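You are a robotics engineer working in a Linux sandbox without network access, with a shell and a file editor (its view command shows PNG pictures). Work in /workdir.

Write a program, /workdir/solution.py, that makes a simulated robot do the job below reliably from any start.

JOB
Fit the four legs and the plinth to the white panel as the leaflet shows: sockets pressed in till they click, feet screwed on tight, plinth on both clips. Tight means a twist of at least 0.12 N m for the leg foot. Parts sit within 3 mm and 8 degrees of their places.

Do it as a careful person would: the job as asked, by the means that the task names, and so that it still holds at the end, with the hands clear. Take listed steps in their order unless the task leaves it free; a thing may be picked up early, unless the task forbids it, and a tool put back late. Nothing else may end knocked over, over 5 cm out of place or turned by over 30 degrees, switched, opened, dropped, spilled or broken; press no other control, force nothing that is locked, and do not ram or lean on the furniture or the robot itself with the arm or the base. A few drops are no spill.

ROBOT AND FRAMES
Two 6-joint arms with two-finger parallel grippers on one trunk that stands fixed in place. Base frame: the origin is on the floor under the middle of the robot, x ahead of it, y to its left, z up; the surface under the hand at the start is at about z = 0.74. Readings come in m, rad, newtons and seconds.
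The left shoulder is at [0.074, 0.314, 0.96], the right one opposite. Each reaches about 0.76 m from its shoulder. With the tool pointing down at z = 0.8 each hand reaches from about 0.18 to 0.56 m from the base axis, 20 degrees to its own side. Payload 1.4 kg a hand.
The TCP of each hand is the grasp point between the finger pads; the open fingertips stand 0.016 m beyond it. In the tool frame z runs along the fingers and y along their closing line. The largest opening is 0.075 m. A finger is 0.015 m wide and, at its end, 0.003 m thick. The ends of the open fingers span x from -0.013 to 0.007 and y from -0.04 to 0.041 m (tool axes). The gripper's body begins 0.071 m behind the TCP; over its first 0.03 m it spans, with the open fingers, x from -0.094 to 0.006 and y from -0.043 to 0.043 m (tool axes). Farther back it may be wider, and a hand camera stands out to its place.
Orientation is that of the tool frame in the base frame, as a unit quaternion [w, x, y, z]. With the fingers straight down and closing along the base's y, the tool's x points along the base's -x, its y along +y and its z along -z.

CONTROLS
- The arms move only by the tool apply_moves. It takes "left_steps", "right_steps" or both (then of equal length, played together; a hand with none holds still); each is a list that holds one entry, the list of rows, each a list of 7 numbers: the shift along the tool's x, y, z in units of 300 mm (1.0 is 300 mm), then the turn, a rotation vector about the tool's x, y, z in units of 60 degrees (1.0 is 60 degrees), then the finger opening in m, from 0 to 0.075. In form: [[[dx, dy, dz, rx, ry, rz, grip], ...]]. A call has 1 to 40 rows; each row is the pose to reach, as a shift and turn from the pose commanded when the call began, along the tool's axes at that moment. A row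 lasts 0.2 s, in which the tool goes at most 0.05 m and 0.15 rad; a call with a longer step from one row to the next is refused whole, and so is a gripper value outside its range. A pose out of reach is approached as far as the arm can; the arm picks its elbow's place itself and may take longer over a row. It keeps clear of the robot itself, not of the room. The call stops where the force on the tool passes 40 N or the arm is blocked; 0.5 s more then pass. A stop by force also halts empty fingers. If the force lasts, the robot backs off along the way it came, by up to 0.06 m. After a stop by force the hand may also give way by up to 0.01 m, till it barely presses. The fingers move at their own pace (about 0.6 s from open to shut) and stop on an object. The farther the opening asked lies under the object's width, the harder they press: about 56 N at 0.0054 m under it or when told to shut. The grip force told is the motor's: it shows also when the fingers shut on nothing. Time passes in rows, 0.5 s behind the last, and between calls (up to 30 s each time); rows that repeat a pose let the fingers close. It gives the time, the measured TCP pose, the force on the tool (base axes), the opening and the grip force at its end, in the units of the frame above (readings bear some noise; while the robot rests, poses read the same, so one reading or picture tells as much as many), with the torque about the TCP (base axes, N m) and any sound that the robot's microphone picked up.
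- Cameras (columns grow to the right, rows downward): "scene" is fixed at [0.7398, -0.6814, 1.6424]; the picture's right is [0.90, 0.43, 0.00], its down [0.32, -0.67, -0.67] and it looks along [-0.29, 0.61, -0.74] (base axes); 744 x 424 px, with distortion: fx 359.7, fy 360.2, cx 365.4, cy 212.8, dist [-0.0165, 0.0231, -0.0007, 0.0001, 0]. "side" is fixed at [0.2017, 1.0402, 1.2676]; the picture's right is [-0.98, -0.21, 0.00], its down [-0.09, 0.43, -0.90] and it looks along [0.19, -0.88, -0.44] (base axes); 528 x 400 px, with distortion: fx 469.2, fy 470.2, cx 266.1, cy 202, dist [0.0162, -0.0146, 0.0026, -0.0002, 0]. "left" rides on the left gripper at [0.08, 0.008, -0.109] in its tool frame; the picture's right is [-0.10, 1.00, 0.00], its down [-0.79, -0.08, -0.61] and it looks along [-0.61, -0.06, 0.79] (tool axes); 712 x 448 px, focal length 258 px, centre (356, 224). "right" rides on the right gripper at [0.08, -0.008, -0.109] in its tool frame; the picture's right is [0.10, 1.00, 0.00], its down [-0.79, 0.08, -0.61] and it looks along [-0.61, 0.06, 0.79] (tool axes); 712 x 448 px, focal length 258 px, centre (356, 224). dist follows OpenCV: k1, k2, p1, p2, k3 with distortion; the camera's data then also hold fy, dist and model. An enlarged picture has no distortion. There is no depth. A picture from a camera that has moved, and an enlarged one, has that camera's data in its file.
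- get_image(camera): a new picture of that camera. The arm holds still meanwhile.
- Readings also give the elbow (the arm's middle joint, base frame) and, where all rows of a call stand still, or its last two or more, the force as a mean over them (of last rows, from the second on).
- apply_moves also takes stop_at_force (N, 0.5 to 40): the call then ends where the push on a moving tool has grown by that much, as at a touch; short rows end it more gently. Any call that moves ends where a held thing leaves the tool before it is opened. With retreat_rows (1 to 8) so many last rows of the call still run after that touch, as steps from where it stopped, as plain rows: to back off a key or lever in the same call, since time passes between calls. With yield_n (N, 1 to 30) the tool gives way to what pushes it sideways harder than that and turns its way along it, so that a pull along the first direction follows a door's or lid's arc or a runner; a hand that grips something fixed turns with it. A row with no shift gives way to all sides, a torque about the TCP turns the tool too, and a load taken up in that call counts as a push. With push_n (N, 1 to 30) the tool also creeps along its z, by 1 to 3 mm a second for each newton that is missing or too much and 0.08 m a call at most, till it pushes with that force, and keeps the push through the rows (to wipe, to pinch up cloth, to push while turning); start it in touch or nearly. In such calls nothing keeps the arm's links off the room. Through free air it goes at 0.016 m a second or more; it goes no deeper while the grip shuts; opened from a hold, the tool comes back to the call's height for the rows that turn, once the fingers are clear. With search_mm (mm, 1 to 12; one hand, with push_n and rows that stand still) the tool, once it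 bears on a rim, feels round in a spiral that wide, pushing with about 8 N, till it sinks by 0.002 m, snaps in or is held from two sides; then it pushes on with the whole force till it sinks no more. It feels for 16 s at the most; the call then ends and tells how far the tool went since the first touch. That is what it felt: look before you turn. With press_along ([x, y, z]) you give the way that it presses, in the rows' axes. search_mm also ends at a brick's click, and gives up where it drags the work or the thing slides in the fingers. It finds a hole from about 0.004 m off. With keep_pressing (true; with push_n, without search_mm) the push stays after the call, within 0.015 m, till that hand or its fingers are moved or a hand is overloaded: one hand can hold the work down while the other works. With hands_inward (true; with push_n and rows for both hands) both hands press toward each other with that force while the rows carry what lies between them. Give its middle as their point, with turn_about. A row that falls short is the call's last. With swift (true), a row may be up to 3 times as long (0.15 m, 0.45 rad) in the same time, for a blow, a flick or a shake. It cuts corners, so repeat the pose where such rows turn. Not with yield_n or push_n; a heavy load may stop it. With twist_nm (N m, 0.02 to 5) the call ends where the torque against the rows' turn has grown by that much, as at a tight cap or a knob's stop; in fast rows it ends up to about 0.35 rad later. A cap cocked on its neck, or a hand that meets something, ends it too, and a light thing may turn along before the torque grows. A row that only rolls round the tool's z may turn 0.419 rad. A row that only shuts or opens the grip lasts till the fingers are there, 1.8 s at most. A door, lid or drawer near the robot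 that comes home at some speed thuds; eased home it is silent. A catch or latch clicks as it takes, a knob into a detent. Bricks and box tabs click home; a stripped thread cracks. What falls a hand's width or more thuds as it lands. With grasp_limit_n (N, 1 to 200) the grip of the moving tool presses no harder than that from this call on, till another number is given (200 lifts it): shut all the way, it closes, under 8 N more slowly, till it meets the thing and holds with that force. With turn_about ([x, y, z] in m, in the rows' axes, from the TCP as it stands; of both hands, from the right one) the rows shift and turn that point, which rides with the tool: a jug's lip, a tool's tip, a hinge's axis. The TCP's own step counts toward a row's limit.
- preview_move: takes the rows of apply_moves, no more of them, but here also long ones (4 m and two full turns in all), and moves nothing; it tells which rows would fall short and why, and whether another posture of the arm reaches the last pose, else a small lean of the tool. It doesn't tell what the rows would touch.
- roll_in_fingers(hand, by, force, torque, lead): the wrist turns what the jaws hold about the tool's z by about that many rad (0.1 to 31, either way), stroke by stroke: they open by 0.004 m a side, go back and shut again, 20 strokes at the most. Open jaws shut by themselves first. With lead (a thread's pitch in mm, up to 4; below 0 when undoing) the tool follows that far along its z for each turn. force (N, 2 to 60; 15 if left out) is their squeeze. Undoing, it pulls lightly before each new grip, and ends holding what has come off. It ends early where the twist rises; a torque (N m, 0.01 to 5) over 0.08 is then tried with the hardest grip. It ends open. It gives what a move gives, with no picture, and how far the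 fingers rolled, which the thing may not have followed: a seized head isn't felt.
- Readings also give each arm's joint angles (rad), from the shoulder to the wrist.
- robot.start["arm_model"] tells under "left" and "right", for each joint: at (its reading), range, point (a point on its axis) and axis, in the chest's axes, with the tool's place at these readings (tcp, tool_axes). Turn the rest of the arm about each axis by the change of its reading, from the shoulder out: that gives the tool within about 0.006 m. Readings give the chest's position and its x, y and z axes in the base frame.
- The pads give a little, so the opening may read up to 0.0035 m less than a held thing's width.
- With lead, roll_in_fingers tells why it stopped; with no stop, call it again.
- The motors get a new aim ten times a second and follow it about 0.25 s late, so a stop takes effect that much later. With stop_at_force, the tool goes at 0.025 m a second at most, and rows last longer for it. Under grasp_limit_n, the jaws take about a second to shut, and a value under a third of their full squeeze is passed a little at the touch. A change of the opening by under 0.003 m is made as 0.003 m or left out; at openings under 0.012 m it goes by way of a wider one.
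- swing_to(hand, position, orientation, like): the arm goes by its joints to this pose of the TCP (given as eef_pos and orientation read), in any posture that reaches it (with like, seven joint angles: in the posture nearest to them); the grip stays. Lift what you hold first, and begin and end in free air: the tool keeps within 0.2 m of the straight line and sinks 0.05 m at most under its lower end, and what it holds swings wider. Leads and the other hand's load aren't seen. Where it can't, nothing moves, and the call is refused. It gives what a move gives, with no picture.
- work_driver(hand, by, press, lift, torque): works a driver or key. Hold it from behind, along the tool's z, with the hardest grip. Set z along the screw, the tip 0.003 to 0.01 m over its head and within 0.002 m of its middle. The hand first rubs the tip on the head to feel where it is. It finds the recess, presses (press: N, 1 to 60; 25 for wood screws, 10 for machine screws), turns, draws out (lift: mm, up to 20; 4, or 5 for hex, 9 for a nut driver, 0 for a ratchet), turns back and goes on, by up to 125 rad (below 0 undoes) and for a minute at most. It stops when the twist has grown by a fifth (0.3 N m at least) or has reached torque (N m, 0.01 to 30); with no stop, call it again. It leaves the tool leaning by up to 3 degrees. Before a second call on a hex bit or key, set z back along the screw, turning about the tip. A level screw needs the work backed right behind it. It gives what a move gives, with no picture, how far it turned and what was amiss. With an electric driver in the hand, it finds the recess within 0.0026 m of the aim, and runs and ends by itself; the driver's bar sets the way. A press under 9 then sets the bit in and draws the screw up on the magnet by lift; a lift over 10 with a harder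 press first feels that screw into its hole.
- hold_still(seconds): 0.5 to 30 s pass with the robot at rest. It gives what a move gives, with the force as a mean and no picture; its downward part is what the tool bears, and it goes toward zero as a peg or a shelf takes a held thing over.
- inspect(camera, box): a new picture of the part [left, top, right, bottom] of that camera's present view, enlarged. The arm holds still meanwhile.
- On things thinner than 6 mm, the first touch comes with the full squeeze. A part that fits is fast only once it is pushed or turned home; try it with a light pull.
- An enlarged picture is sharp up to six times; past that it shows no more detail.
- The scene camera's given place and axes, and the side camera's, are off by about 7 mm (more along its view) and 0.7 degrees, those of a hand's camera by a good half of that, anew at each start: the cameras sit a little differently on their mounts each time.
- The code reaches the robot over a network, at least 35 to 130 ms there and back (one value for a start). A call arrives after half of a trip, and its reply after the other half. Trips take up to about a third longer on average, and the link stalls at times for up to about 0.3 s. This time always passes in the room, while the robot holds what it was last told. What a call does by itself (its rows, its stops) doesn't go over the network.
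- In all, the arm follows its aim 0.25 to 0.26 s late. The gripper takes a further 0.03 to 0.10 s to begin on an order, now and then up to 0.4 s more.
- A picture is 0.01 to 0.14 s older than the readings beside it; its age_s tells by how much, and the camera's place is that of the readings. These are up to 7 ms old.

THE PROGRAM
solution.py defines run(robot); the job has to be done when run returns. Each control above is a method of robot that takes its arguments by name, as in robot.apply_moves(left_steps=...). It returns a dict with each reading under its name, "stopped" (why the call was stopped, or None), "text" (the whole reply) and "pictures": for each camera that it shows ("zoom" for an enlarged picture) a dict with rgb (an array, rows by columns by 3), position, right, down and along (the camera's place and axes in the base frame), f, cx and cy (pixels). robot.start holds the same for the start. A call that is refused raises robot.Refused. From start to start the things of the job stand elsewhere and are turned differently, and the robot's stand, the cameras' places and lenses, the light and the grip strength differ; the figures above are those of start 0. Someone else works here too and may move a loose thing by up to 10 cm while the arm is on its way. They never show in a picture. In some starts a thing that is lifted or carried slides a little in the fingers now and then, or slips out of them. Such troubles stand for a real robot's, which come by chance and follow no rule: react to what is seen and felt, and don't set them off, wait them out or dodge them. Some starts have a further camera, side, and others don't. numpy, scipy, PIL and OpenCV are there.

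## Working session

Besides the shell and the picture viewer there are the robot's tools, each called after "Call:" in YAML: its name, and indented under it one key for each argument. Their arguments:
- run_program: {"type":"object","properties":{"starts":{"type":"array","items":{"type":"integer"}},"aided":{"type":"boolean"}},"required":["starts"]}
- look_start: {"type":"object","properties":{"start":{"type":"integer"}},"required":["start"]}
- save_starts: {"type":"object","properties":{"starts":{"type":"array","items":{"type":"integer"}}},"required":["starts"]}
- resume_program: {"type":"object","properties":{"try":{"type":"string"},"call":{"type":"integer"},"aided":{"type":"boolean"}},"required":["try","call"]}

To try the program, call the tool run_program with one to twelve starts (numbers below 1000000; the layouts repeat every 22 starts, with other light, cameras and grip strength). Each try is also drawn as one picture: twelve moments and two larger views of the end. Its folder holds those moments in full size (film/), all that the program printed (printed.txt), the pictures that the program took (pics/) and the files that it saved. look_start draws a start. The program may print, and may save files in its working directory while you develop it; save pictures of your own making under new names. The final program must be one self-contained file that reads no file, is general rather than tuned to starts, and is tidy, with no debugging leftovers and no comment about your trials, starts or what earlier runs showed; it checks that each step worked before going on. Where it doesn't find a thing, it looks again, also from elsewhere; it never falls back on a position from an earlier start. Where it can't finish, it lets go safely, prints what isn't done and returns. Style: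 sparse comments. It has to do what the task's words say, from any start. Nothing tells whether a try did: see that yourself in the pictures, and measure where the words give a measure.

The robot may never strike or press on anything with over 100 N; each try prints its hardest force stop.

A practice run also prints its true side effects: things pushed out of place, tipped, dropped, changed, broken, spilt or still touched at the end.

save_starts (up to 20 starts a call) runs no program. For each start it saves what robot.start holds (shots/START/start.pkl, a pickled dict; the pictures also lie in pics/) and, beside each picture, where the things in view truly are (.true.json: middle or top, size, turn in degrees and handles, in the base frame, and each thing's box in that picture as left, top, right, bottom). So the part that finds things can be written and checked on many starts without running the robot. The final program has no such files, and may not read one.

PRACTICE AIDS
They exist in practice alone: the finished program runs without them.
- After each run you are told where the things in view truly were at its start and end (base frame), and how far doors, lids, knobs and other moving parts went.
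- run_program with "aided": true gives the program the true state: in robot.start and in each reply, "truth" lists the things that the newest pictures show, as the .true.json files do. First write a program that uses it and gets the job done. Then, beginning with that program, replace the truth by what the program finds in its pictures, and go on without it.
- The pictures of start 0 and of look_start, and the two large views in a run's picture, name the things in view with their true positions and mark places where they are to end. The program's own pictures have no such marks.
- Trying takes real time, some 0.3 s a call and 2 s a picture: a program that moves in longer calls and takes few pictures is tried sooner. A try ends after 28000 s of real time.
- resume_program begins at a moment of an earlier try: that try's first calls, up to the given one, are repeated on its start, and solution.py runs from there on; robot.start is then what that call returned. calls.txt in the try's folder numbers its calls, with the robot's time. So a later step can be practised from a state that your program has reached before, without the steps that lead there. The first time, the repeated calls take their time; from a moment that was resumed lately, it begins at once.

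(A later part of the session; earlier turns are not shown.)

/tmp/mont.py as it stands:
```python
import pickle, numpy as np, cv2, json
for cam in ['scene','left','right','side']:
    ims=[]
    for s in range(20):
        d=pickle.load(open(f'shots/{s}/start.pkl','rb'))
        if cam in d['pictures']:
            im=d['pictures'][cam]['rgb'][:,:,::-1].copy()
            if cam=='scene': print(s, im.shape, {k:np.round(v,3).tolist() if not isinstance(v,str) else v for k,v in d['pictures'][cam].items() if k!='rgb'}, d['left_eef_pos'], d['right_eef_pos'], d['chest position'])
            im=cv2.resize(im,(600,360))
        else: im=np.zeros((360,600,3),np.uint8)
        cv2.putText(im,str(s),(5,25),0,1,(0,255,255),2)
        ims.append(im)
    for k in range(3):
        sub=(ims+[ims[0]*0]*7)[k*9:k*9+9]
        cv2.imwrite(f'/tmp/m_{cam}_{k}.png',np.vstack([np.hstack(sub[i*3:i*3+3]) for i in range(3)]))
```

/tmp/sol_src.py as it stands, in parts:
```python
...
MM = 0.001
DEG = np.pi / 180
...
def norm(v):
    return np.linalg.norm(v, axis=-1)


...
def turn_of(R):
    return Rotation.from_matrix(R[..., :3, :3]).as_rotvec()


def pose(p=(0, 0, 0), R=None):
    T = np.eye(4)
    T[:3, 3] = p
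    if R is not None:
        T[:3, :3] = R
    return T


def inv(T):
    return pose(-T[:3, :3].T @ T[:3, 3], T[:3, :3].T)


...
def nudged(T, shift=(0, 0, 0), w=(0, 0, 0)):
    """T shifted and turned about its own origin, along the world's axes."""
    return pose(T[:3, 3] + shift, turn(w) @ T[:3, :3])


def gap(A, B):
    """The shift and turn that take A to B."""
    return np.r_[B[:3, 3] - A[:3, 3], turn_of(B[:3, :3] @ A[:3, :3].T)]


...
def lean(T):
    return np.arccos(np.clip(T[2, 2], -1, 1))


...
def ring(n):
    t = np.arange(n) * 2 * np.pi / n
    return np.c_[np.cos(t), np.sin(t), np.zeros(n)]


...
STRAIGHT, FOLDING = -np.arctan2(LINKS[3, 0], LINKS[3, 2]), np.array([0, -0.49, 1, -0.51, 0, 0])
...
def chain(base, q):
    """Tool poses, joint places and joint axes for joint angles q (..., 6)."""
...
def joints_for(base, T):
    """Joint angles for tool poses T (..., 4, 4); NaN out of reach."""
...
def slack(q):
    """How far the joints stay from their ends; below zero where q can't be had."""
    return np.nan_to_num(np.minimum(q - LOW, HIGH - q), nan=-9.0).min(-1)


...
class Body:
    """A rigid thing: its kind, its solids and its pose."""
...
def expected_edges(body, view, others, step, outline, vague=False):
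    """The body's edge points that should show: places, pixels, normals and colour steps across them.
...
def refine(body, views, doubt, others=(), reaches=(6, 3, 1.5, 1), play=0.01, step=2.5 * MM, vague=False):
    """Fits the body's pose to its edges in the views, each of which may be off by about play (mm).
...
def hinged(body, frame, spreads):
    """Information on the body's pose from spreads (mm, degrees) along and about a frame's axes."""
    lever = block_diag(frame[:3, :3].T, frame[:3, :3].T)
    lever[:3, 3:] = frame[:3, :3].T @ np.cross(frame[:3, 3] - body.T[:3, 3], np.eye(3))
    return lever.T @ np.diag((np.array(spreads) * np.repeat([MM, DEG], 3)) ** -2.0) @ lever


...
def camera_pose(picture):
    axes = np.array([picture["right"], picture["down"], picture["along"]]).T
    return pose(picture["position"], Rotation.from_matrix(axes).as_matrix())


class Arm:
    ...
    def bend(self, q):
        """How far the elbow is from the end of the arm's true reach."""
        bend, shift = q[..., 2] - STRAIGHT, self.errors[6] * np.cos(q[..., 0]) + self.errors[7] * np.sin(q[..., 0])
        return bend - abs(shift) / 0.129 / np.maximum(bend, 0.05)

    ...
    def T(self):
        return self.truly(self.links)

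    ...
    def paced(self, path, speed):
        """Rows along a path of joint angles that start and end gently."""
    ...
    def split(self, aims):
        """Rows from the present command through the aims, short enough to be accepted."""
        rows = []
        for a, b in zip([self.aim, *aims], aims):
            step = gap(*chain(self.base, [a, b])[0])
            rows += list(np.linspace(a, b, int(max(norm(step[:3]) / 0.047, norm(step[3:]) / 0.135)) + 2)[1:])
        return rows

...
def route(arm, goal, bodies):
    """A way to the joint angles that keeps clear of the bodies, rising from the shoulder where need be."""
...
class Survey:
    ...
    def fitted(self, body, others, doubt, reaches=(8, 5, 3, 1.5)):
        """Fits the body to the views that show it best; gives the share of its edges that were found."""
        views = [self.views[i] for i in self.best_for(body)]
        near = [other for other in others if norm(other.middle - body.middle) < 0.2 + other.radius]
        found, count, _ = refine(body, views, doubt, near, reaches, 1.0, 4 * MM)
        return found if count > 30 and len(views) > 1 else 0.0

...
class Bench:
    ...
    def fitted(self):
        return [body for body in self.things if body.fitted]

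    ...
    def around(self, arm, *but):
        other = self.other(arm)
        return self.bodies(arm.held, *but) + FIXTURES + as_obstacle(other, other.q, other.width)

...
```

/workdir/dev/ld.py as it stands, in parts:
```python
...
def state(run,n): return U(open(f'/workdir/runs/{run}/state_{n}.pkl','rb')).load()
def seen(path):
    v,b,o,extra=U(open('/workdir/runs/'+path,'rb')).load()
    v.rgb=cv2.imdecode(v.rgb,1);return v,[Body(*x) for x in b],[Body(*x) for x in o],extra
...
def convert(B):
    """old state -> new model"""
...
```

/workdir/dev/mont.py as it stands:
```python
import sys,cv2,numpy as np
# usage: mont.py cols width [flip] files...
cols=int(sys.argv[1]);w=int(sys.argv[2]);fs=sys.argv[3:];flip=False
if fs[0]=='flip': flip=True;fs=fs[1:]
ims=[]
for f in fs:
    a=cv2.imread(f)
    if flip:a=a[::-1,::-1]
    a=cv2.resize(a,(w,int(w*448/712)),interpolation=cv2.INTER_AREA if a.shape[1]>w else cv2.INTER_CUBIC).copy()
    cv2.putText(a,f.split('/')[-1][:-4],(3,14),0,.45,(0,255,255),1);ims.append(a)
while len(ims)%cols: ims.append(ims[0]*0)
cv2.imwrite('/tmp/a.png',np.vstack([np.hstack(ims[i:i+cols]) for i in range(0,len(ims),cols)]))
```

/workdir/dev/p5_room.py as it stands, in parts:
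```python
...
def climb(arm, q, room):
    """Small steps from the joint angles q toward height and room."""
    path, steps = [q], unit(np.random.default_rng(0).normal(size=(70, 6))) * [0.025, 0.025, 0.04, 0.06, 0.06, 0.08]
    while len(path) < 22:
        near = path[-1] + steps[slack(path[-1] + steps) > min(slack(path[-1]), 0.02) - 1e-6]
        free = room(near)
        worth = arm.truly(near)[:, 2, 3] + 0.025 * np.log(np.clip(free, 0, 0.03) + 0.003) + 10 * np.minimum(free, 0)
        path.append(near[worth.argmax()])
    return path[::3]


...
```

View /tmp/a.png

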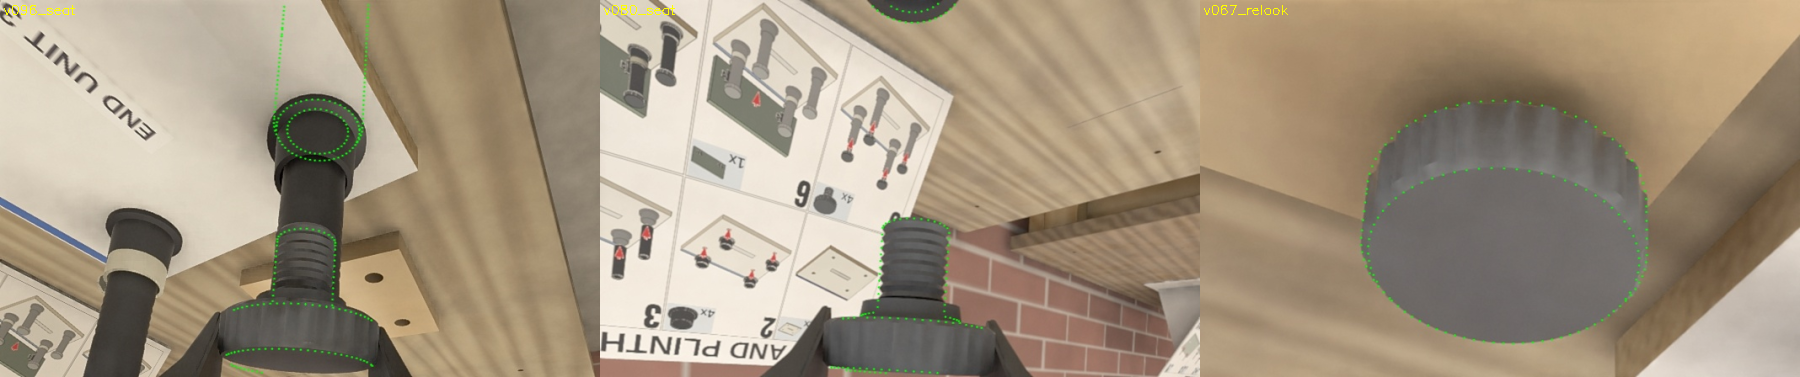

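```bash
cd /workdir; python3 dev/mont.py 1 1800 runs/052_start5/v097_fault.jpg; dev/L 052_start5 | sed -n 456,480p | cut -c1-160; dev/L 052_start5 | grep -n "#####\|!!!!!" | cut -c1-100
```

```text
##### fit_foot (-95, 100) t1535 t1564
plan foot value 2.50 right [ 0.3373 -0.5376  0.7627] lean 1 tilt 30 None
relook foot 0.73 97 [-2.9 -0.3  3.2  7.9 12.4 -0.5]
  [v099]
grasp miss [-0.7 -0.3 -1.5 -0.5  4.6  2.2] open 0.075
  width 0.0501 0.051000000000000004
hold 0.79/82 0.79/82 [-0.5  0.2  0.5  1.5 -7.  -2.6]
  [v100]
hold 0.84/95 0.85/97 [ 0.1 -0.2  0.1  2.1 -1.4 -0.3]
  [v101]
seat tube 0.95 185 [2.  0.5 0.3 5.5 2.8 0. ]
  [v102]
  poke [ 0.4 -0.6 -5.5]
  sink [  0.4   0.7 -11.7] [ 8.8 10.   2.3]
  rests [-0.3  0.2 11. ] [-0.5 -1.   0.8]
relook foot 0.61 77 [ 0.5  1.4 -0.2 -0.5  0.4 -0. ]
  [v103]
run in left tilt 24 span 100 3.98
sight leg 0.75 158 [-0.5 -1.5 -1.  -1.1 -1.4 -0. ]
  [v104]
grasp miss [ 0.2 -0.4 -0.1  7.7  7.7  0.3] open 0.075
  width 0.051 0.051
  stroke [ 0.   1.1 -2.4] [-7.2  2.9 -2.5] 0.09 0.051
  stroke [-0.7 -1.9  0.9] [-7.8  2.7  0.5] 0.09 0.0508
  stroke [-0.7 -1.4  0.5] [-4.4  2.3  0.4] 0.08 0.0503
6:##### fit_socket (65, -100) t52 t95
35:##### fit_socket (65, 100) t52 t157
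62:##### fit_socket (-95, -100) t199 t161
88:##### fit_socket (-95, 100) t243 t161
112:##### fit_tube (65, -100) t278 t161
136:##### fit_tube (65, 100) t317 t161
158:##### fit_tube (-95, -100) t355 t161
179:##### fit_tube (-95, 100) t387 t161
202:##### fit_clip (65, -100) t420 t161
246:##### fit_clip (65, 100) t451 t495
278:##### fit_foot (65, -100) t553 t503
325:##### fit_foot (65, 100) t559 t813
370:##### fit_foot (-95, -100) t1064 t817
376:!!!!! the fingers missed the foot
382:##### fit_foot (-95, -100) t1117 t1145
423:##### fit_foot (-95, 100) t1117 t1380
428:!!!!! the fingers don't get round the foot
434:##### fit_foot (-95, 100) t1423 t1449
447:!!!!! the place for the foot is not to be seen
456:##### fit_foot (-95, 100) t1535 t1564
494:##### tighten (65, -100) t1818 t1624
510:##### tighten (65, 100) t1874 t1883
526:##### tighten (-95, -100) t1941 t1932
542:##### tighten (-95, 100) t1992 t1982
558:##### fit_plinth None t2050 t2041
617:!!!!! the plinth is not to be seen
632:!!!!! the panel is not to be seen
638:##### fit_plinth None t2298 t2324
666:!!!!! the plinth is not to be seen
678:##### fit_plinth None t2429 t2457
695:!!!!! the plinth finds no free way
710:##### fit_plinth None t2555 t2584
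```

View /tmp/a.png

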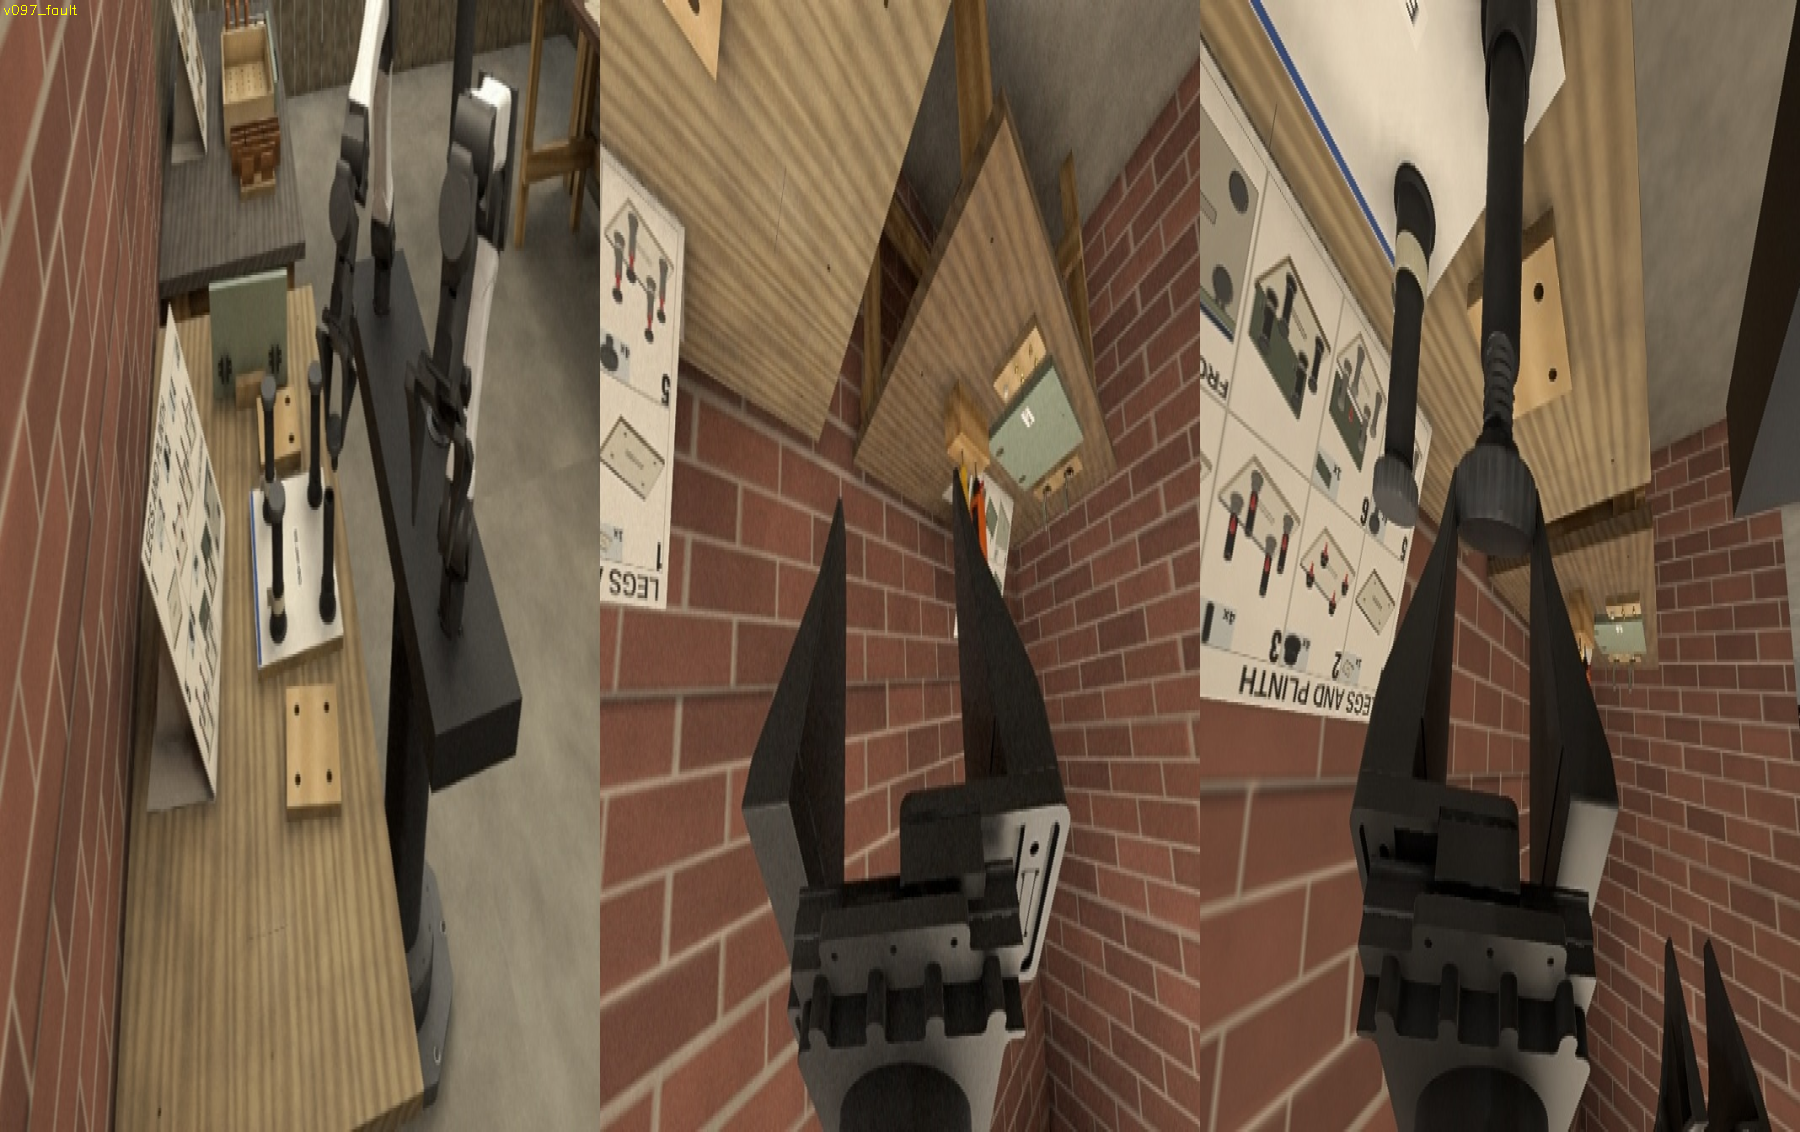

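```bash
cd /workdir/dev; cat > /tmp/t.py <<'E'
exec(open('ld.py').read())
B,_=state('052_start5',859)
a=B.arms[1]
print(a.q, a.reply['right_eef_pos'], a.errors)
print(B.panel.T[:3,3], turn_of(B.panel.T)/DEG)
for h,leg in B.legs.items(): print(h,{k:(v.T[:3,3].round(3),round(lean(v.T)/DEG)) for k,v in leg.items() if k=='tube'})
v,b,o,e=seen('052_start5/v096_seat.pkl')
print(v.T[:3,3],[(x.kind,x.T[:3,3]) for x in b])
print(chain(a.base,a.q)[0][:3,3], a.aim)
E
python3 /tmp/t.py; ../dev/L 052_start5 | sed -n 423,434p | cut -c1-200; grep -n "^85[0-9]\|^84[5-9]" ../runs/052_start5/calls.txt | cut -c1-200
```

```text
[ 0.8629  0.3997 -0.0836 -0.9441  0.0521  0.0092] [0.3658, 0.0691, 0.9627] [ 0.0111 -0.0011  0.0029 -0.1229 -0.0416 -0.0125  0.      0.0004  0.0005  0.0013  0.0072  0.     -0.0016  0.0004 -0.0004 -0.     -0.0004 -0.0003 -0.0216  0.0037  0.0056
  0.0006 -0.006   0.     -0.      0.003  -0.0003  0.0051 -0.0012 -0.0018]
[0.4672 0.0013 0.758 ] [ 0.      0.     -0.0193]
(65, -100) {'tube': (array([ 0.535, -0.097,  0.763]), 0)}
(65, 100) {'tube': (array([0.533, 0.102, 0.762]), 1)}
(-95, -100) {'tube': (array([ 0.371, -0.099,  0.762]), 0)}
(-95, 100) {'tube': (array([0.371, 0.102, 0.763]), 0)}
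[ 0.28   -0.0144  1.0091] [('tube', array([0.371 , 0.1055, 0.7627])), ('foot', array([0.3668, 0.0976, 0.9371]))]
[0.3656 0.0698 0.9639] [ 0.8667  0.3856 -0.1001 -0.9452  0.0613 -0.0017]
##### fit_foot (-95, 100) t1117 t1380
plan foot value 3.03 right [ 0.6818 -0.219   0.7615] lean 1 tilt 40 None
relook foot 0.61 89 [ 3.  -0.2  2.5  3.2 19.7  0.1]
  [v091]
grasp miss [ -8.1  -1.  -18.8  -3.6  44.9  -3. ] open 0.075
!!!!! the fingers don't get round the foot
== checkpoint 799 fault
panel 0.99 579 [-0.1  0.1 -0.  -0.3  0.2  0.5]
leaflet 0.91212976
stock [('foot', 0.88, [0.684, -0.219, 0.761], 1)] [ 0.5793 -0.3915  0.8224]
== checkpoint 847 stock
##### fit_foot (-95, 100) t1423 t1449
845:845 1447.6 s apply_moves
846:846 1447.7 s get_image
847:847 1449.4 s apply_moves
848:848 1469.5 s apply_moves
849:849 1469.6 s inspect
850:850 1471.0 s apply_moves
851:851 1472.7 s apply_moves
852:852 1474.4 s apply_moves
853:853 1476.2 s apply_moves
854:854 1476.3 s inspect
855:855 1486.0 s apply_moves
856:856 1486.1 s inspect
857:857 1486.9 s get_image
858:858 1487.0 s get_image
859:859 1487.1 s get_image
```

```bash
cd /workdir/dev; cat > /tmp/t.py <<'E'
exec(open('ld.py').read())
B,_=state('052_start5',859)
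v,b,o,e=seen('052_start5/v096_seat.pkl')
print(v.T[:3,2], v.f, v.centre, v.size)
im=v.rgb[:,:,::-1].copy()
for x in [B.panel]+B.fitted():
    for u in expected_edges(x,v,[],2*MM,False)[1]: cv2.circle(im,tuple(np.round(u*16).astype(int)),12,(0,255,0),-1,cv2.LINE_AA,4)
cv2.imwrite('/tmp/a.png',im)
E
python3 /tmp/t.py; grep -n "#85[0-9]\|#84[89]" ../runs/052_start5/log.txt | cut -c1-250
```

```text
[ 0.5863  0.7932 -0.1647] 518.3 [363.5 449.5] [712 448]
```

View /tmp/a.png

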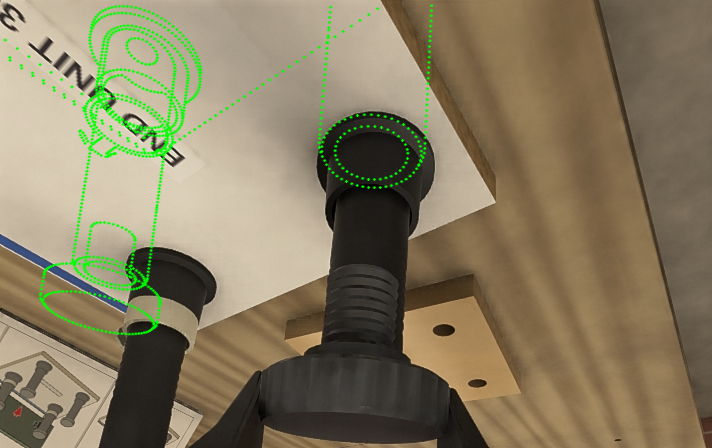

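```bash
cd /workdir/runs/052_start5; ls pics | awk -F_ '$1>=850 && $1<=862' ; for f in $(ls pics/*.json | awk -F'[/_]' '$2>=853 && $2<=859'); do echo $f; cat $f | tr -d '\n ' | cut -c1-400; echo; done; sed -n 853,860p calls.txt
```

```text
854_zoom.json
854_zoom.png
857_scene.json
857_scene.png
858_left.json
858_left.png
859_right.json
859_right.png
pics/854_zoom.json
{"position":[0.5421,-0.2884,0.881],"right":[-0.4387,0.8984,-0.019],"down":[0.2265,0.1311,0.9651],"along":[0.8696,0.4191,-0.2611],"f":1013.9,"cx":342.2,"cy":809.5,"age_s":0.024}

pics/857_scene.json
{"position":[0.6529,1.2067,1.6407],"right":[-0.9844,0.1758,0.0],"down":[0.1013,0.567,-0.8174],"along":[-0.1437,-0.8047,-0.576],"f":551.3,"cx":365.4,"cy":212.8,"fy":552.1,"dist":[-0.0165,0.0231,-0.0007,0.0001,0],"model":"radial","age_s":0.101}

pics/858_left.json
{"position":[0.1358,0.3852,1.1224],"right":[-0.6228,0.7803,0.0579],"down":[0.2292,0.1112,0.967],"along":[0.748,0.6156,-0.2481],"f":258.0,"cx":356.0,"cy":224.0,"age_s":0.054}

pics/859_right.json
{"position":[0.5534,-0.282,0.7896],"right":[-0.433,0.901,0.0243],"down":[0.3342,0.1355,0.9327],"along":[0.8372,0.412,-0.3598],"f":258.0,"cx":356.0,"cy":224.0,"age_s":0.033}

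853 1476.2 s apply_moves
854 1476.3 s inspect
855 1486.0 s apply_moves
856 1486.1 s inspect
857 1486.9 s get_image
858 1487.0 s get_image
859 1487.1 s get_image
860 1488.1 s apply_moves
```

```bash
cd /workdir/runs/052_start5; python3 - <<'E'
import json,glob,numpy as np
for f in sorted(glob.glob('pics/*.json'),key=lambda f:int(f.split('/')[1].split('_')[0])):
    j=json.load(open(f));n=int(f.split('/')[1].split('_')[0])
    if 880<n<960 and np.linalg.norm(np.array(j['position'])-[0.28,-0.0144,1.009])<0.06: print(f,j)
E
```

```text
pics/917_zoom.json {'position': [0.2929, -0.0364, 1.0032], 'right': [-0.8297, 0.5579, -0.0194], 'down': [0.1397, 0.2411, 0.9604], 'along': [0.5406, 0.794, -0.2779], 'f': 518.3, 'cx': 364.0, 'cy': 450.0, 'age_s': 0.037}
pics/920_right.json {'position': [0.2917, -0.038, 1.0011], 'right': [-0.8299, 0.5577, -0.019], 'down': [0.1444, 0.2476, 0.9581], 'along': [0.539, 0.7923, -0.2859], 'f': 258.0, 'cx': 356.0, 'cy': 224.0, 'age_s': 0.03}
```

```bash
cd /workdir/runs/052_start5; python3 - <<'E'
import cv2,numpy as np
a=cv2.imread('pics/917_zoom.png');b=cv2.imread('pics/920_right.png')
s=258/518.3
M=np.array([[s,0,356-364*s],[0,s,224-450*s]]);c=cv2.warpAffine(a,M,(712,448))
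cv2.imwrite('/tmp/a.png',np.hstack([c,b]))
E
```

```text
(no output)
```

View /tmp/a.png

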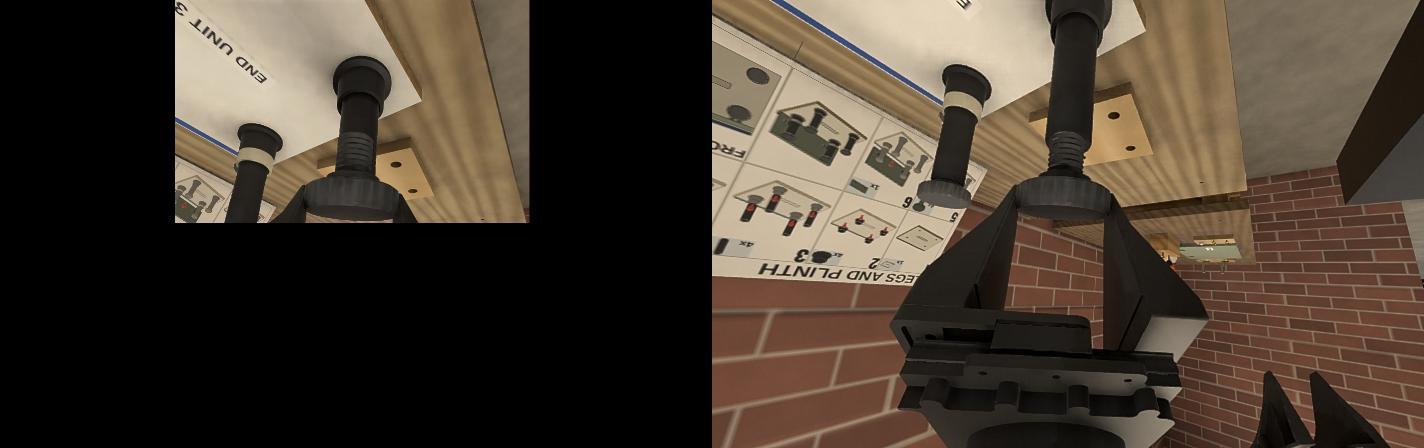

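```bash
cd /workdir/dev; cat > /tmp/t.py <<'E'
exec(open('ld.py').read())
B,_=state('052_start5',859);convert(B)
a=B.arms[1];print(a.errors)
goal=a.q.copy()
for n in range(908,918):
    for f in glob.glob(f'/workdir/runs/052_start5/pics/{n}_*.json'):
        j=json.load(open(f))
        if 'dist' in j: continue
        q=joints_for(a.base,nudged(camera_pose(j),a.skew)@inv(a.mount));print(f[-15:],q,q[2]-STRAIGHT,a.bend(q))
        if n<917:q0=q
a.q=q0
p=route(a,goal,B.around(a))
for q in p: print(q,q[2]-STRAIGHT,a.bend(q))
print(len(a.paced([q0,*p],0.63)))
E
python3 /tmp/t.py
```

```text
[ 0.0091  0.0045 -0.0004 -0.1223 -0.0426 -0.0037 -0.0268  0.0036  0.0047  0.0067  0.0007 -0.0016  0.0015 -0.0002  0.0015  0.0011 -0.0011]
s/910_zoom.json [ 0.2048  1.0542 -0.651  -1.0247 -0.3417 -0.4052] 0.6795906870831983 0.38869126510639795
s/915_zoom.json [ 0.1812  1.2839 -0.9637 -0.9252 -0.3265 -0.3814] 0.36692639166108987 -0.1761547005703895
s/917_zoom.json [ 0.8629  0.3997 -0.0836 -0.9441  0.0521  0.0092] 1.2469870361007849 1.155630056072093
route 0.0030 0.0278 10
[ 0.1865  1.2649 -1.0332 -1.0341 -0.2874 -0.2788] 0.29743484752659466 -0.371385087758237
[ 0.1917  1.2459 -1.1027 -1.143  -0.2483 -0.1763] 0.22794330339209945 -0.643258063590411
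[ 0.1993  1.2118 -1.1343 -1.2235 -0.21   -0.1234] 0.19630251942705468 -0.8126821939876583
[ 0.202   1.1804 -1.1468 -1.315  -0.1608 -0.1022] 0.1838193646090951 -0.8926744434593201
[ 0.2131  1.1364 -1.1346 -1.3829 -0.1251 -0.1419] 0.19600127485421148 -0.8096200768679009
[ 0.2159  1.1049 -1.1471 -1.4745 -0.076  -0.1207] 0.1835181200362519 -0.8894541175205095
[ 0.227   1.061  -1.1349 -1.5423 -0.0403 -0.1603] 0.1957000302813683 -0.8063554650020153
[ 0.227   1.061  -1.1349 -1.5423 -0.0403 -0.1603] 0.1957000302813683 -0.8063554650020153
[ 0.8629  0.3997 -0.0836 -0.9441  0.0521  0.0092] 1.2469870361007849 1.155630056072093
[ 0.8629  0.3997 -0.0836 -0.9441  0.0521  0.0092] 1.2469870361007849 1.155630056072093
35
```

```bash
cd /workdir/dev; python3 - <<'E'
import re
s=open('p5_room.py').read()
s=s.replace("""        near = path[-1] + steps[slack(path[-1] + steps) > min(slack(path[-1]), 0.02) - 1e-6]
""","""        near = path[-1] + steps
        near = near[(slack(near) > min(slack(path[-1]), 0.02)) & (arm.bend(near) > min(arm.bend(path[-1]), 0.4))]
""")
open('p5_room.py','w').write(s)
E
cat > /tmp/t.py <<'E'
exec(open('ld.py').read())
res=collections.defaultdict(list)
rng=np.random.default_rng(0)
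for f in sorted(glob.glob('/workdir/runs/052_start*/v*_relook.pkl')+glob.glob('/workdir/runs/045_start*/v*_relook.pkl')):
    v,b,o,e=seen(f[14:]);p=b[0]
    if p.kind=='plinth': continue
    row=[]
    for off in (0,0.03):
      for vague in (False,True):
        s=Body(p.kind,nudged(p.T,off*ring(8)[rng.integers(8)]))
        fo,c,_=refine(s,[v],hinged(s,pose(s.middle),[4,4,2,4,4,5]),o,(7,5,3,1.5,1),vague=vague)
        row+=[fo,c,norm(gap(p.T,s.T)[:3])*1e3]
    res[p.kind].append(row)
for k,r in res.items():
    r=np.array(r);print(k,len(r))
    for name,i in (('plain',0),('vague',3)): print('  pos',name,np.sort(r[:,i])[:7].round(2),np.sort(r[:,i+1])[:5],np.sort(r[:,i+2])[-3:].round(1))
    for name,i in (('plain',6),('vague',9)):
        bad=r[r[:,i+2]>8];print('  neg',name,np.sort(bad[:,i]*(bad[:,i+1]>=25))[-7:].round(2))
E
time python3 /tmp/t.py
```

```text
socket 55
  pos plain [0.64 0.64 0.64 0.66 0.66 0.67 0.67] [120. 130. 131. 133. 133.] [1.2 1.3 1.7]
  pos vague [0.65 0.67 0.68 0.69 0.69 0.69 0.7 ] [143. 146. 147. 148. 148.] [1.1 1.2 1.7]
  neg plain [0.2  0.2  0.2  0.21 0.21 0.23 0.24]
  neg vague [0.21 0.22 0.22 0.24 0.26 0.28 0.31]
tube 73
  pos plain [0.33 0.43 0.5  0.55 0.58 0.6  0.65] [13. 24. 26. 26. 28.] [5.8 5.9 6.2]
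  pos vague [0.39 0.57 0.59 0.6  0.62 0.65 0.65] [20. 23. 26. 30. 31.] [5.  5.9 6.2]
  neg plain [0.31 0.32 0.33 0.37 0.42 0.42 0.43]
  neg vague [0.36 0.36 0.38 0.39 0.42 0.45 0.49]
clip 36
  pos plain [0.54 0.59 0.59 0.6  0.63 0.63 0.65] [51. 59. 62. 68. 68.] [0.4 0.4 0.7]
  pos vague [0.61 0.63 0.65 0.65 0.66 0.67 0.68] [64. 71. 72. 73. 73.] [0.4 0.4 1.3]
  neg plain [0. 0. 0. 0. 0. 0. 0.]
  neg vague [0.   0.   0.   0.   0.19 0.22 0.29]
foot 90
  pos plain [0.17 0.35 0.37 0.37 0.39 0.41 0.41] [13. 18. 23. 23. 25.] [2.4 3.3 3.4]
  pos vague [0.13 0.46 0.47 0.49 0.49 0.5  0.52] [15. 16. 21. 21. 22.] [2.6 2.7 2.9]
  neg plain [0.   0.   0.   0.   0.   0.4  0.41]
  neg vague [0.   0.   0.   0.   0.27 0.3  0.39]
real	0m26.513s
user	0m26.051s
sys	0m0.185s
```

```bash
cd /workdir/dev; cat > /tmp/t.py <<'E'
exec(open('ld.py').read())
out=[]
for f in sorted(glob.glob('/workdir/runs/052_start*/v*_relook.pkl')+glob.glob('/workdir/runs/045_start*/v*_relook.pkl')):
    v,b,o,e=seen(f[14:]);p=b[0]
    if p.kind not in('tube','foot'): continue
    s=Body(p.kind,p.T)
    fo,c,_=refine(s,[v],hinged(s,pose(s.middle),[4,4,2,4,4,5]),o,(7,5,3,1.5,1),vague=True)
    if fo<0.45 or c<30: print(f[14:],p.kind,round(fo,2),c,p.T[:3,3]);out.append(f[:-3]+'jpg')
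import os;os.system('python3 mont.py 4 450 '+' '.join(out[:12]))
E
python3 /tmp/t.py
```

```text
045_start2/v096_relook.pkl foot 0.64 24 [0.4633 0.1009 0.8667]
045_start2/v098_relook.pkl foot 0.49 27 [0.4721 0.0934 0.8664]
045_start2/v102_relook.pkl tube 0.59 26 [ 0.3081 -0.1002  0.7635]
045_start5/v110_relook.pkl foot 0.69 22 [0.5351 0.0984 0.8642]
045_start5/v111_relook.pkl tube 0.62 23 [ 0.3727 -0.1001  0.7634]
045_start5/v114_relook.pkl foot 0.77 15 [0.3721 0.0997 0.8639]
045_start8/v104_relook.pkl foot 0.13 16 [ 0.326  -0.5575  0.7607]
045_start8/v112_relook.pkl foot 0.46 29 [ 0.5177 -0.1458  0.8663]
045_start8/v114_relook.pkl foot 0.55 21 [0.5124 0.0517 0.8658]
045_start8/v121_relook.pkl tube 0.39 20 [0.3565 0.0553 0.7634]
045_start8/v122_relook.pkl foot 0.55 21 [0.3567 0.049  0.865 ]
```

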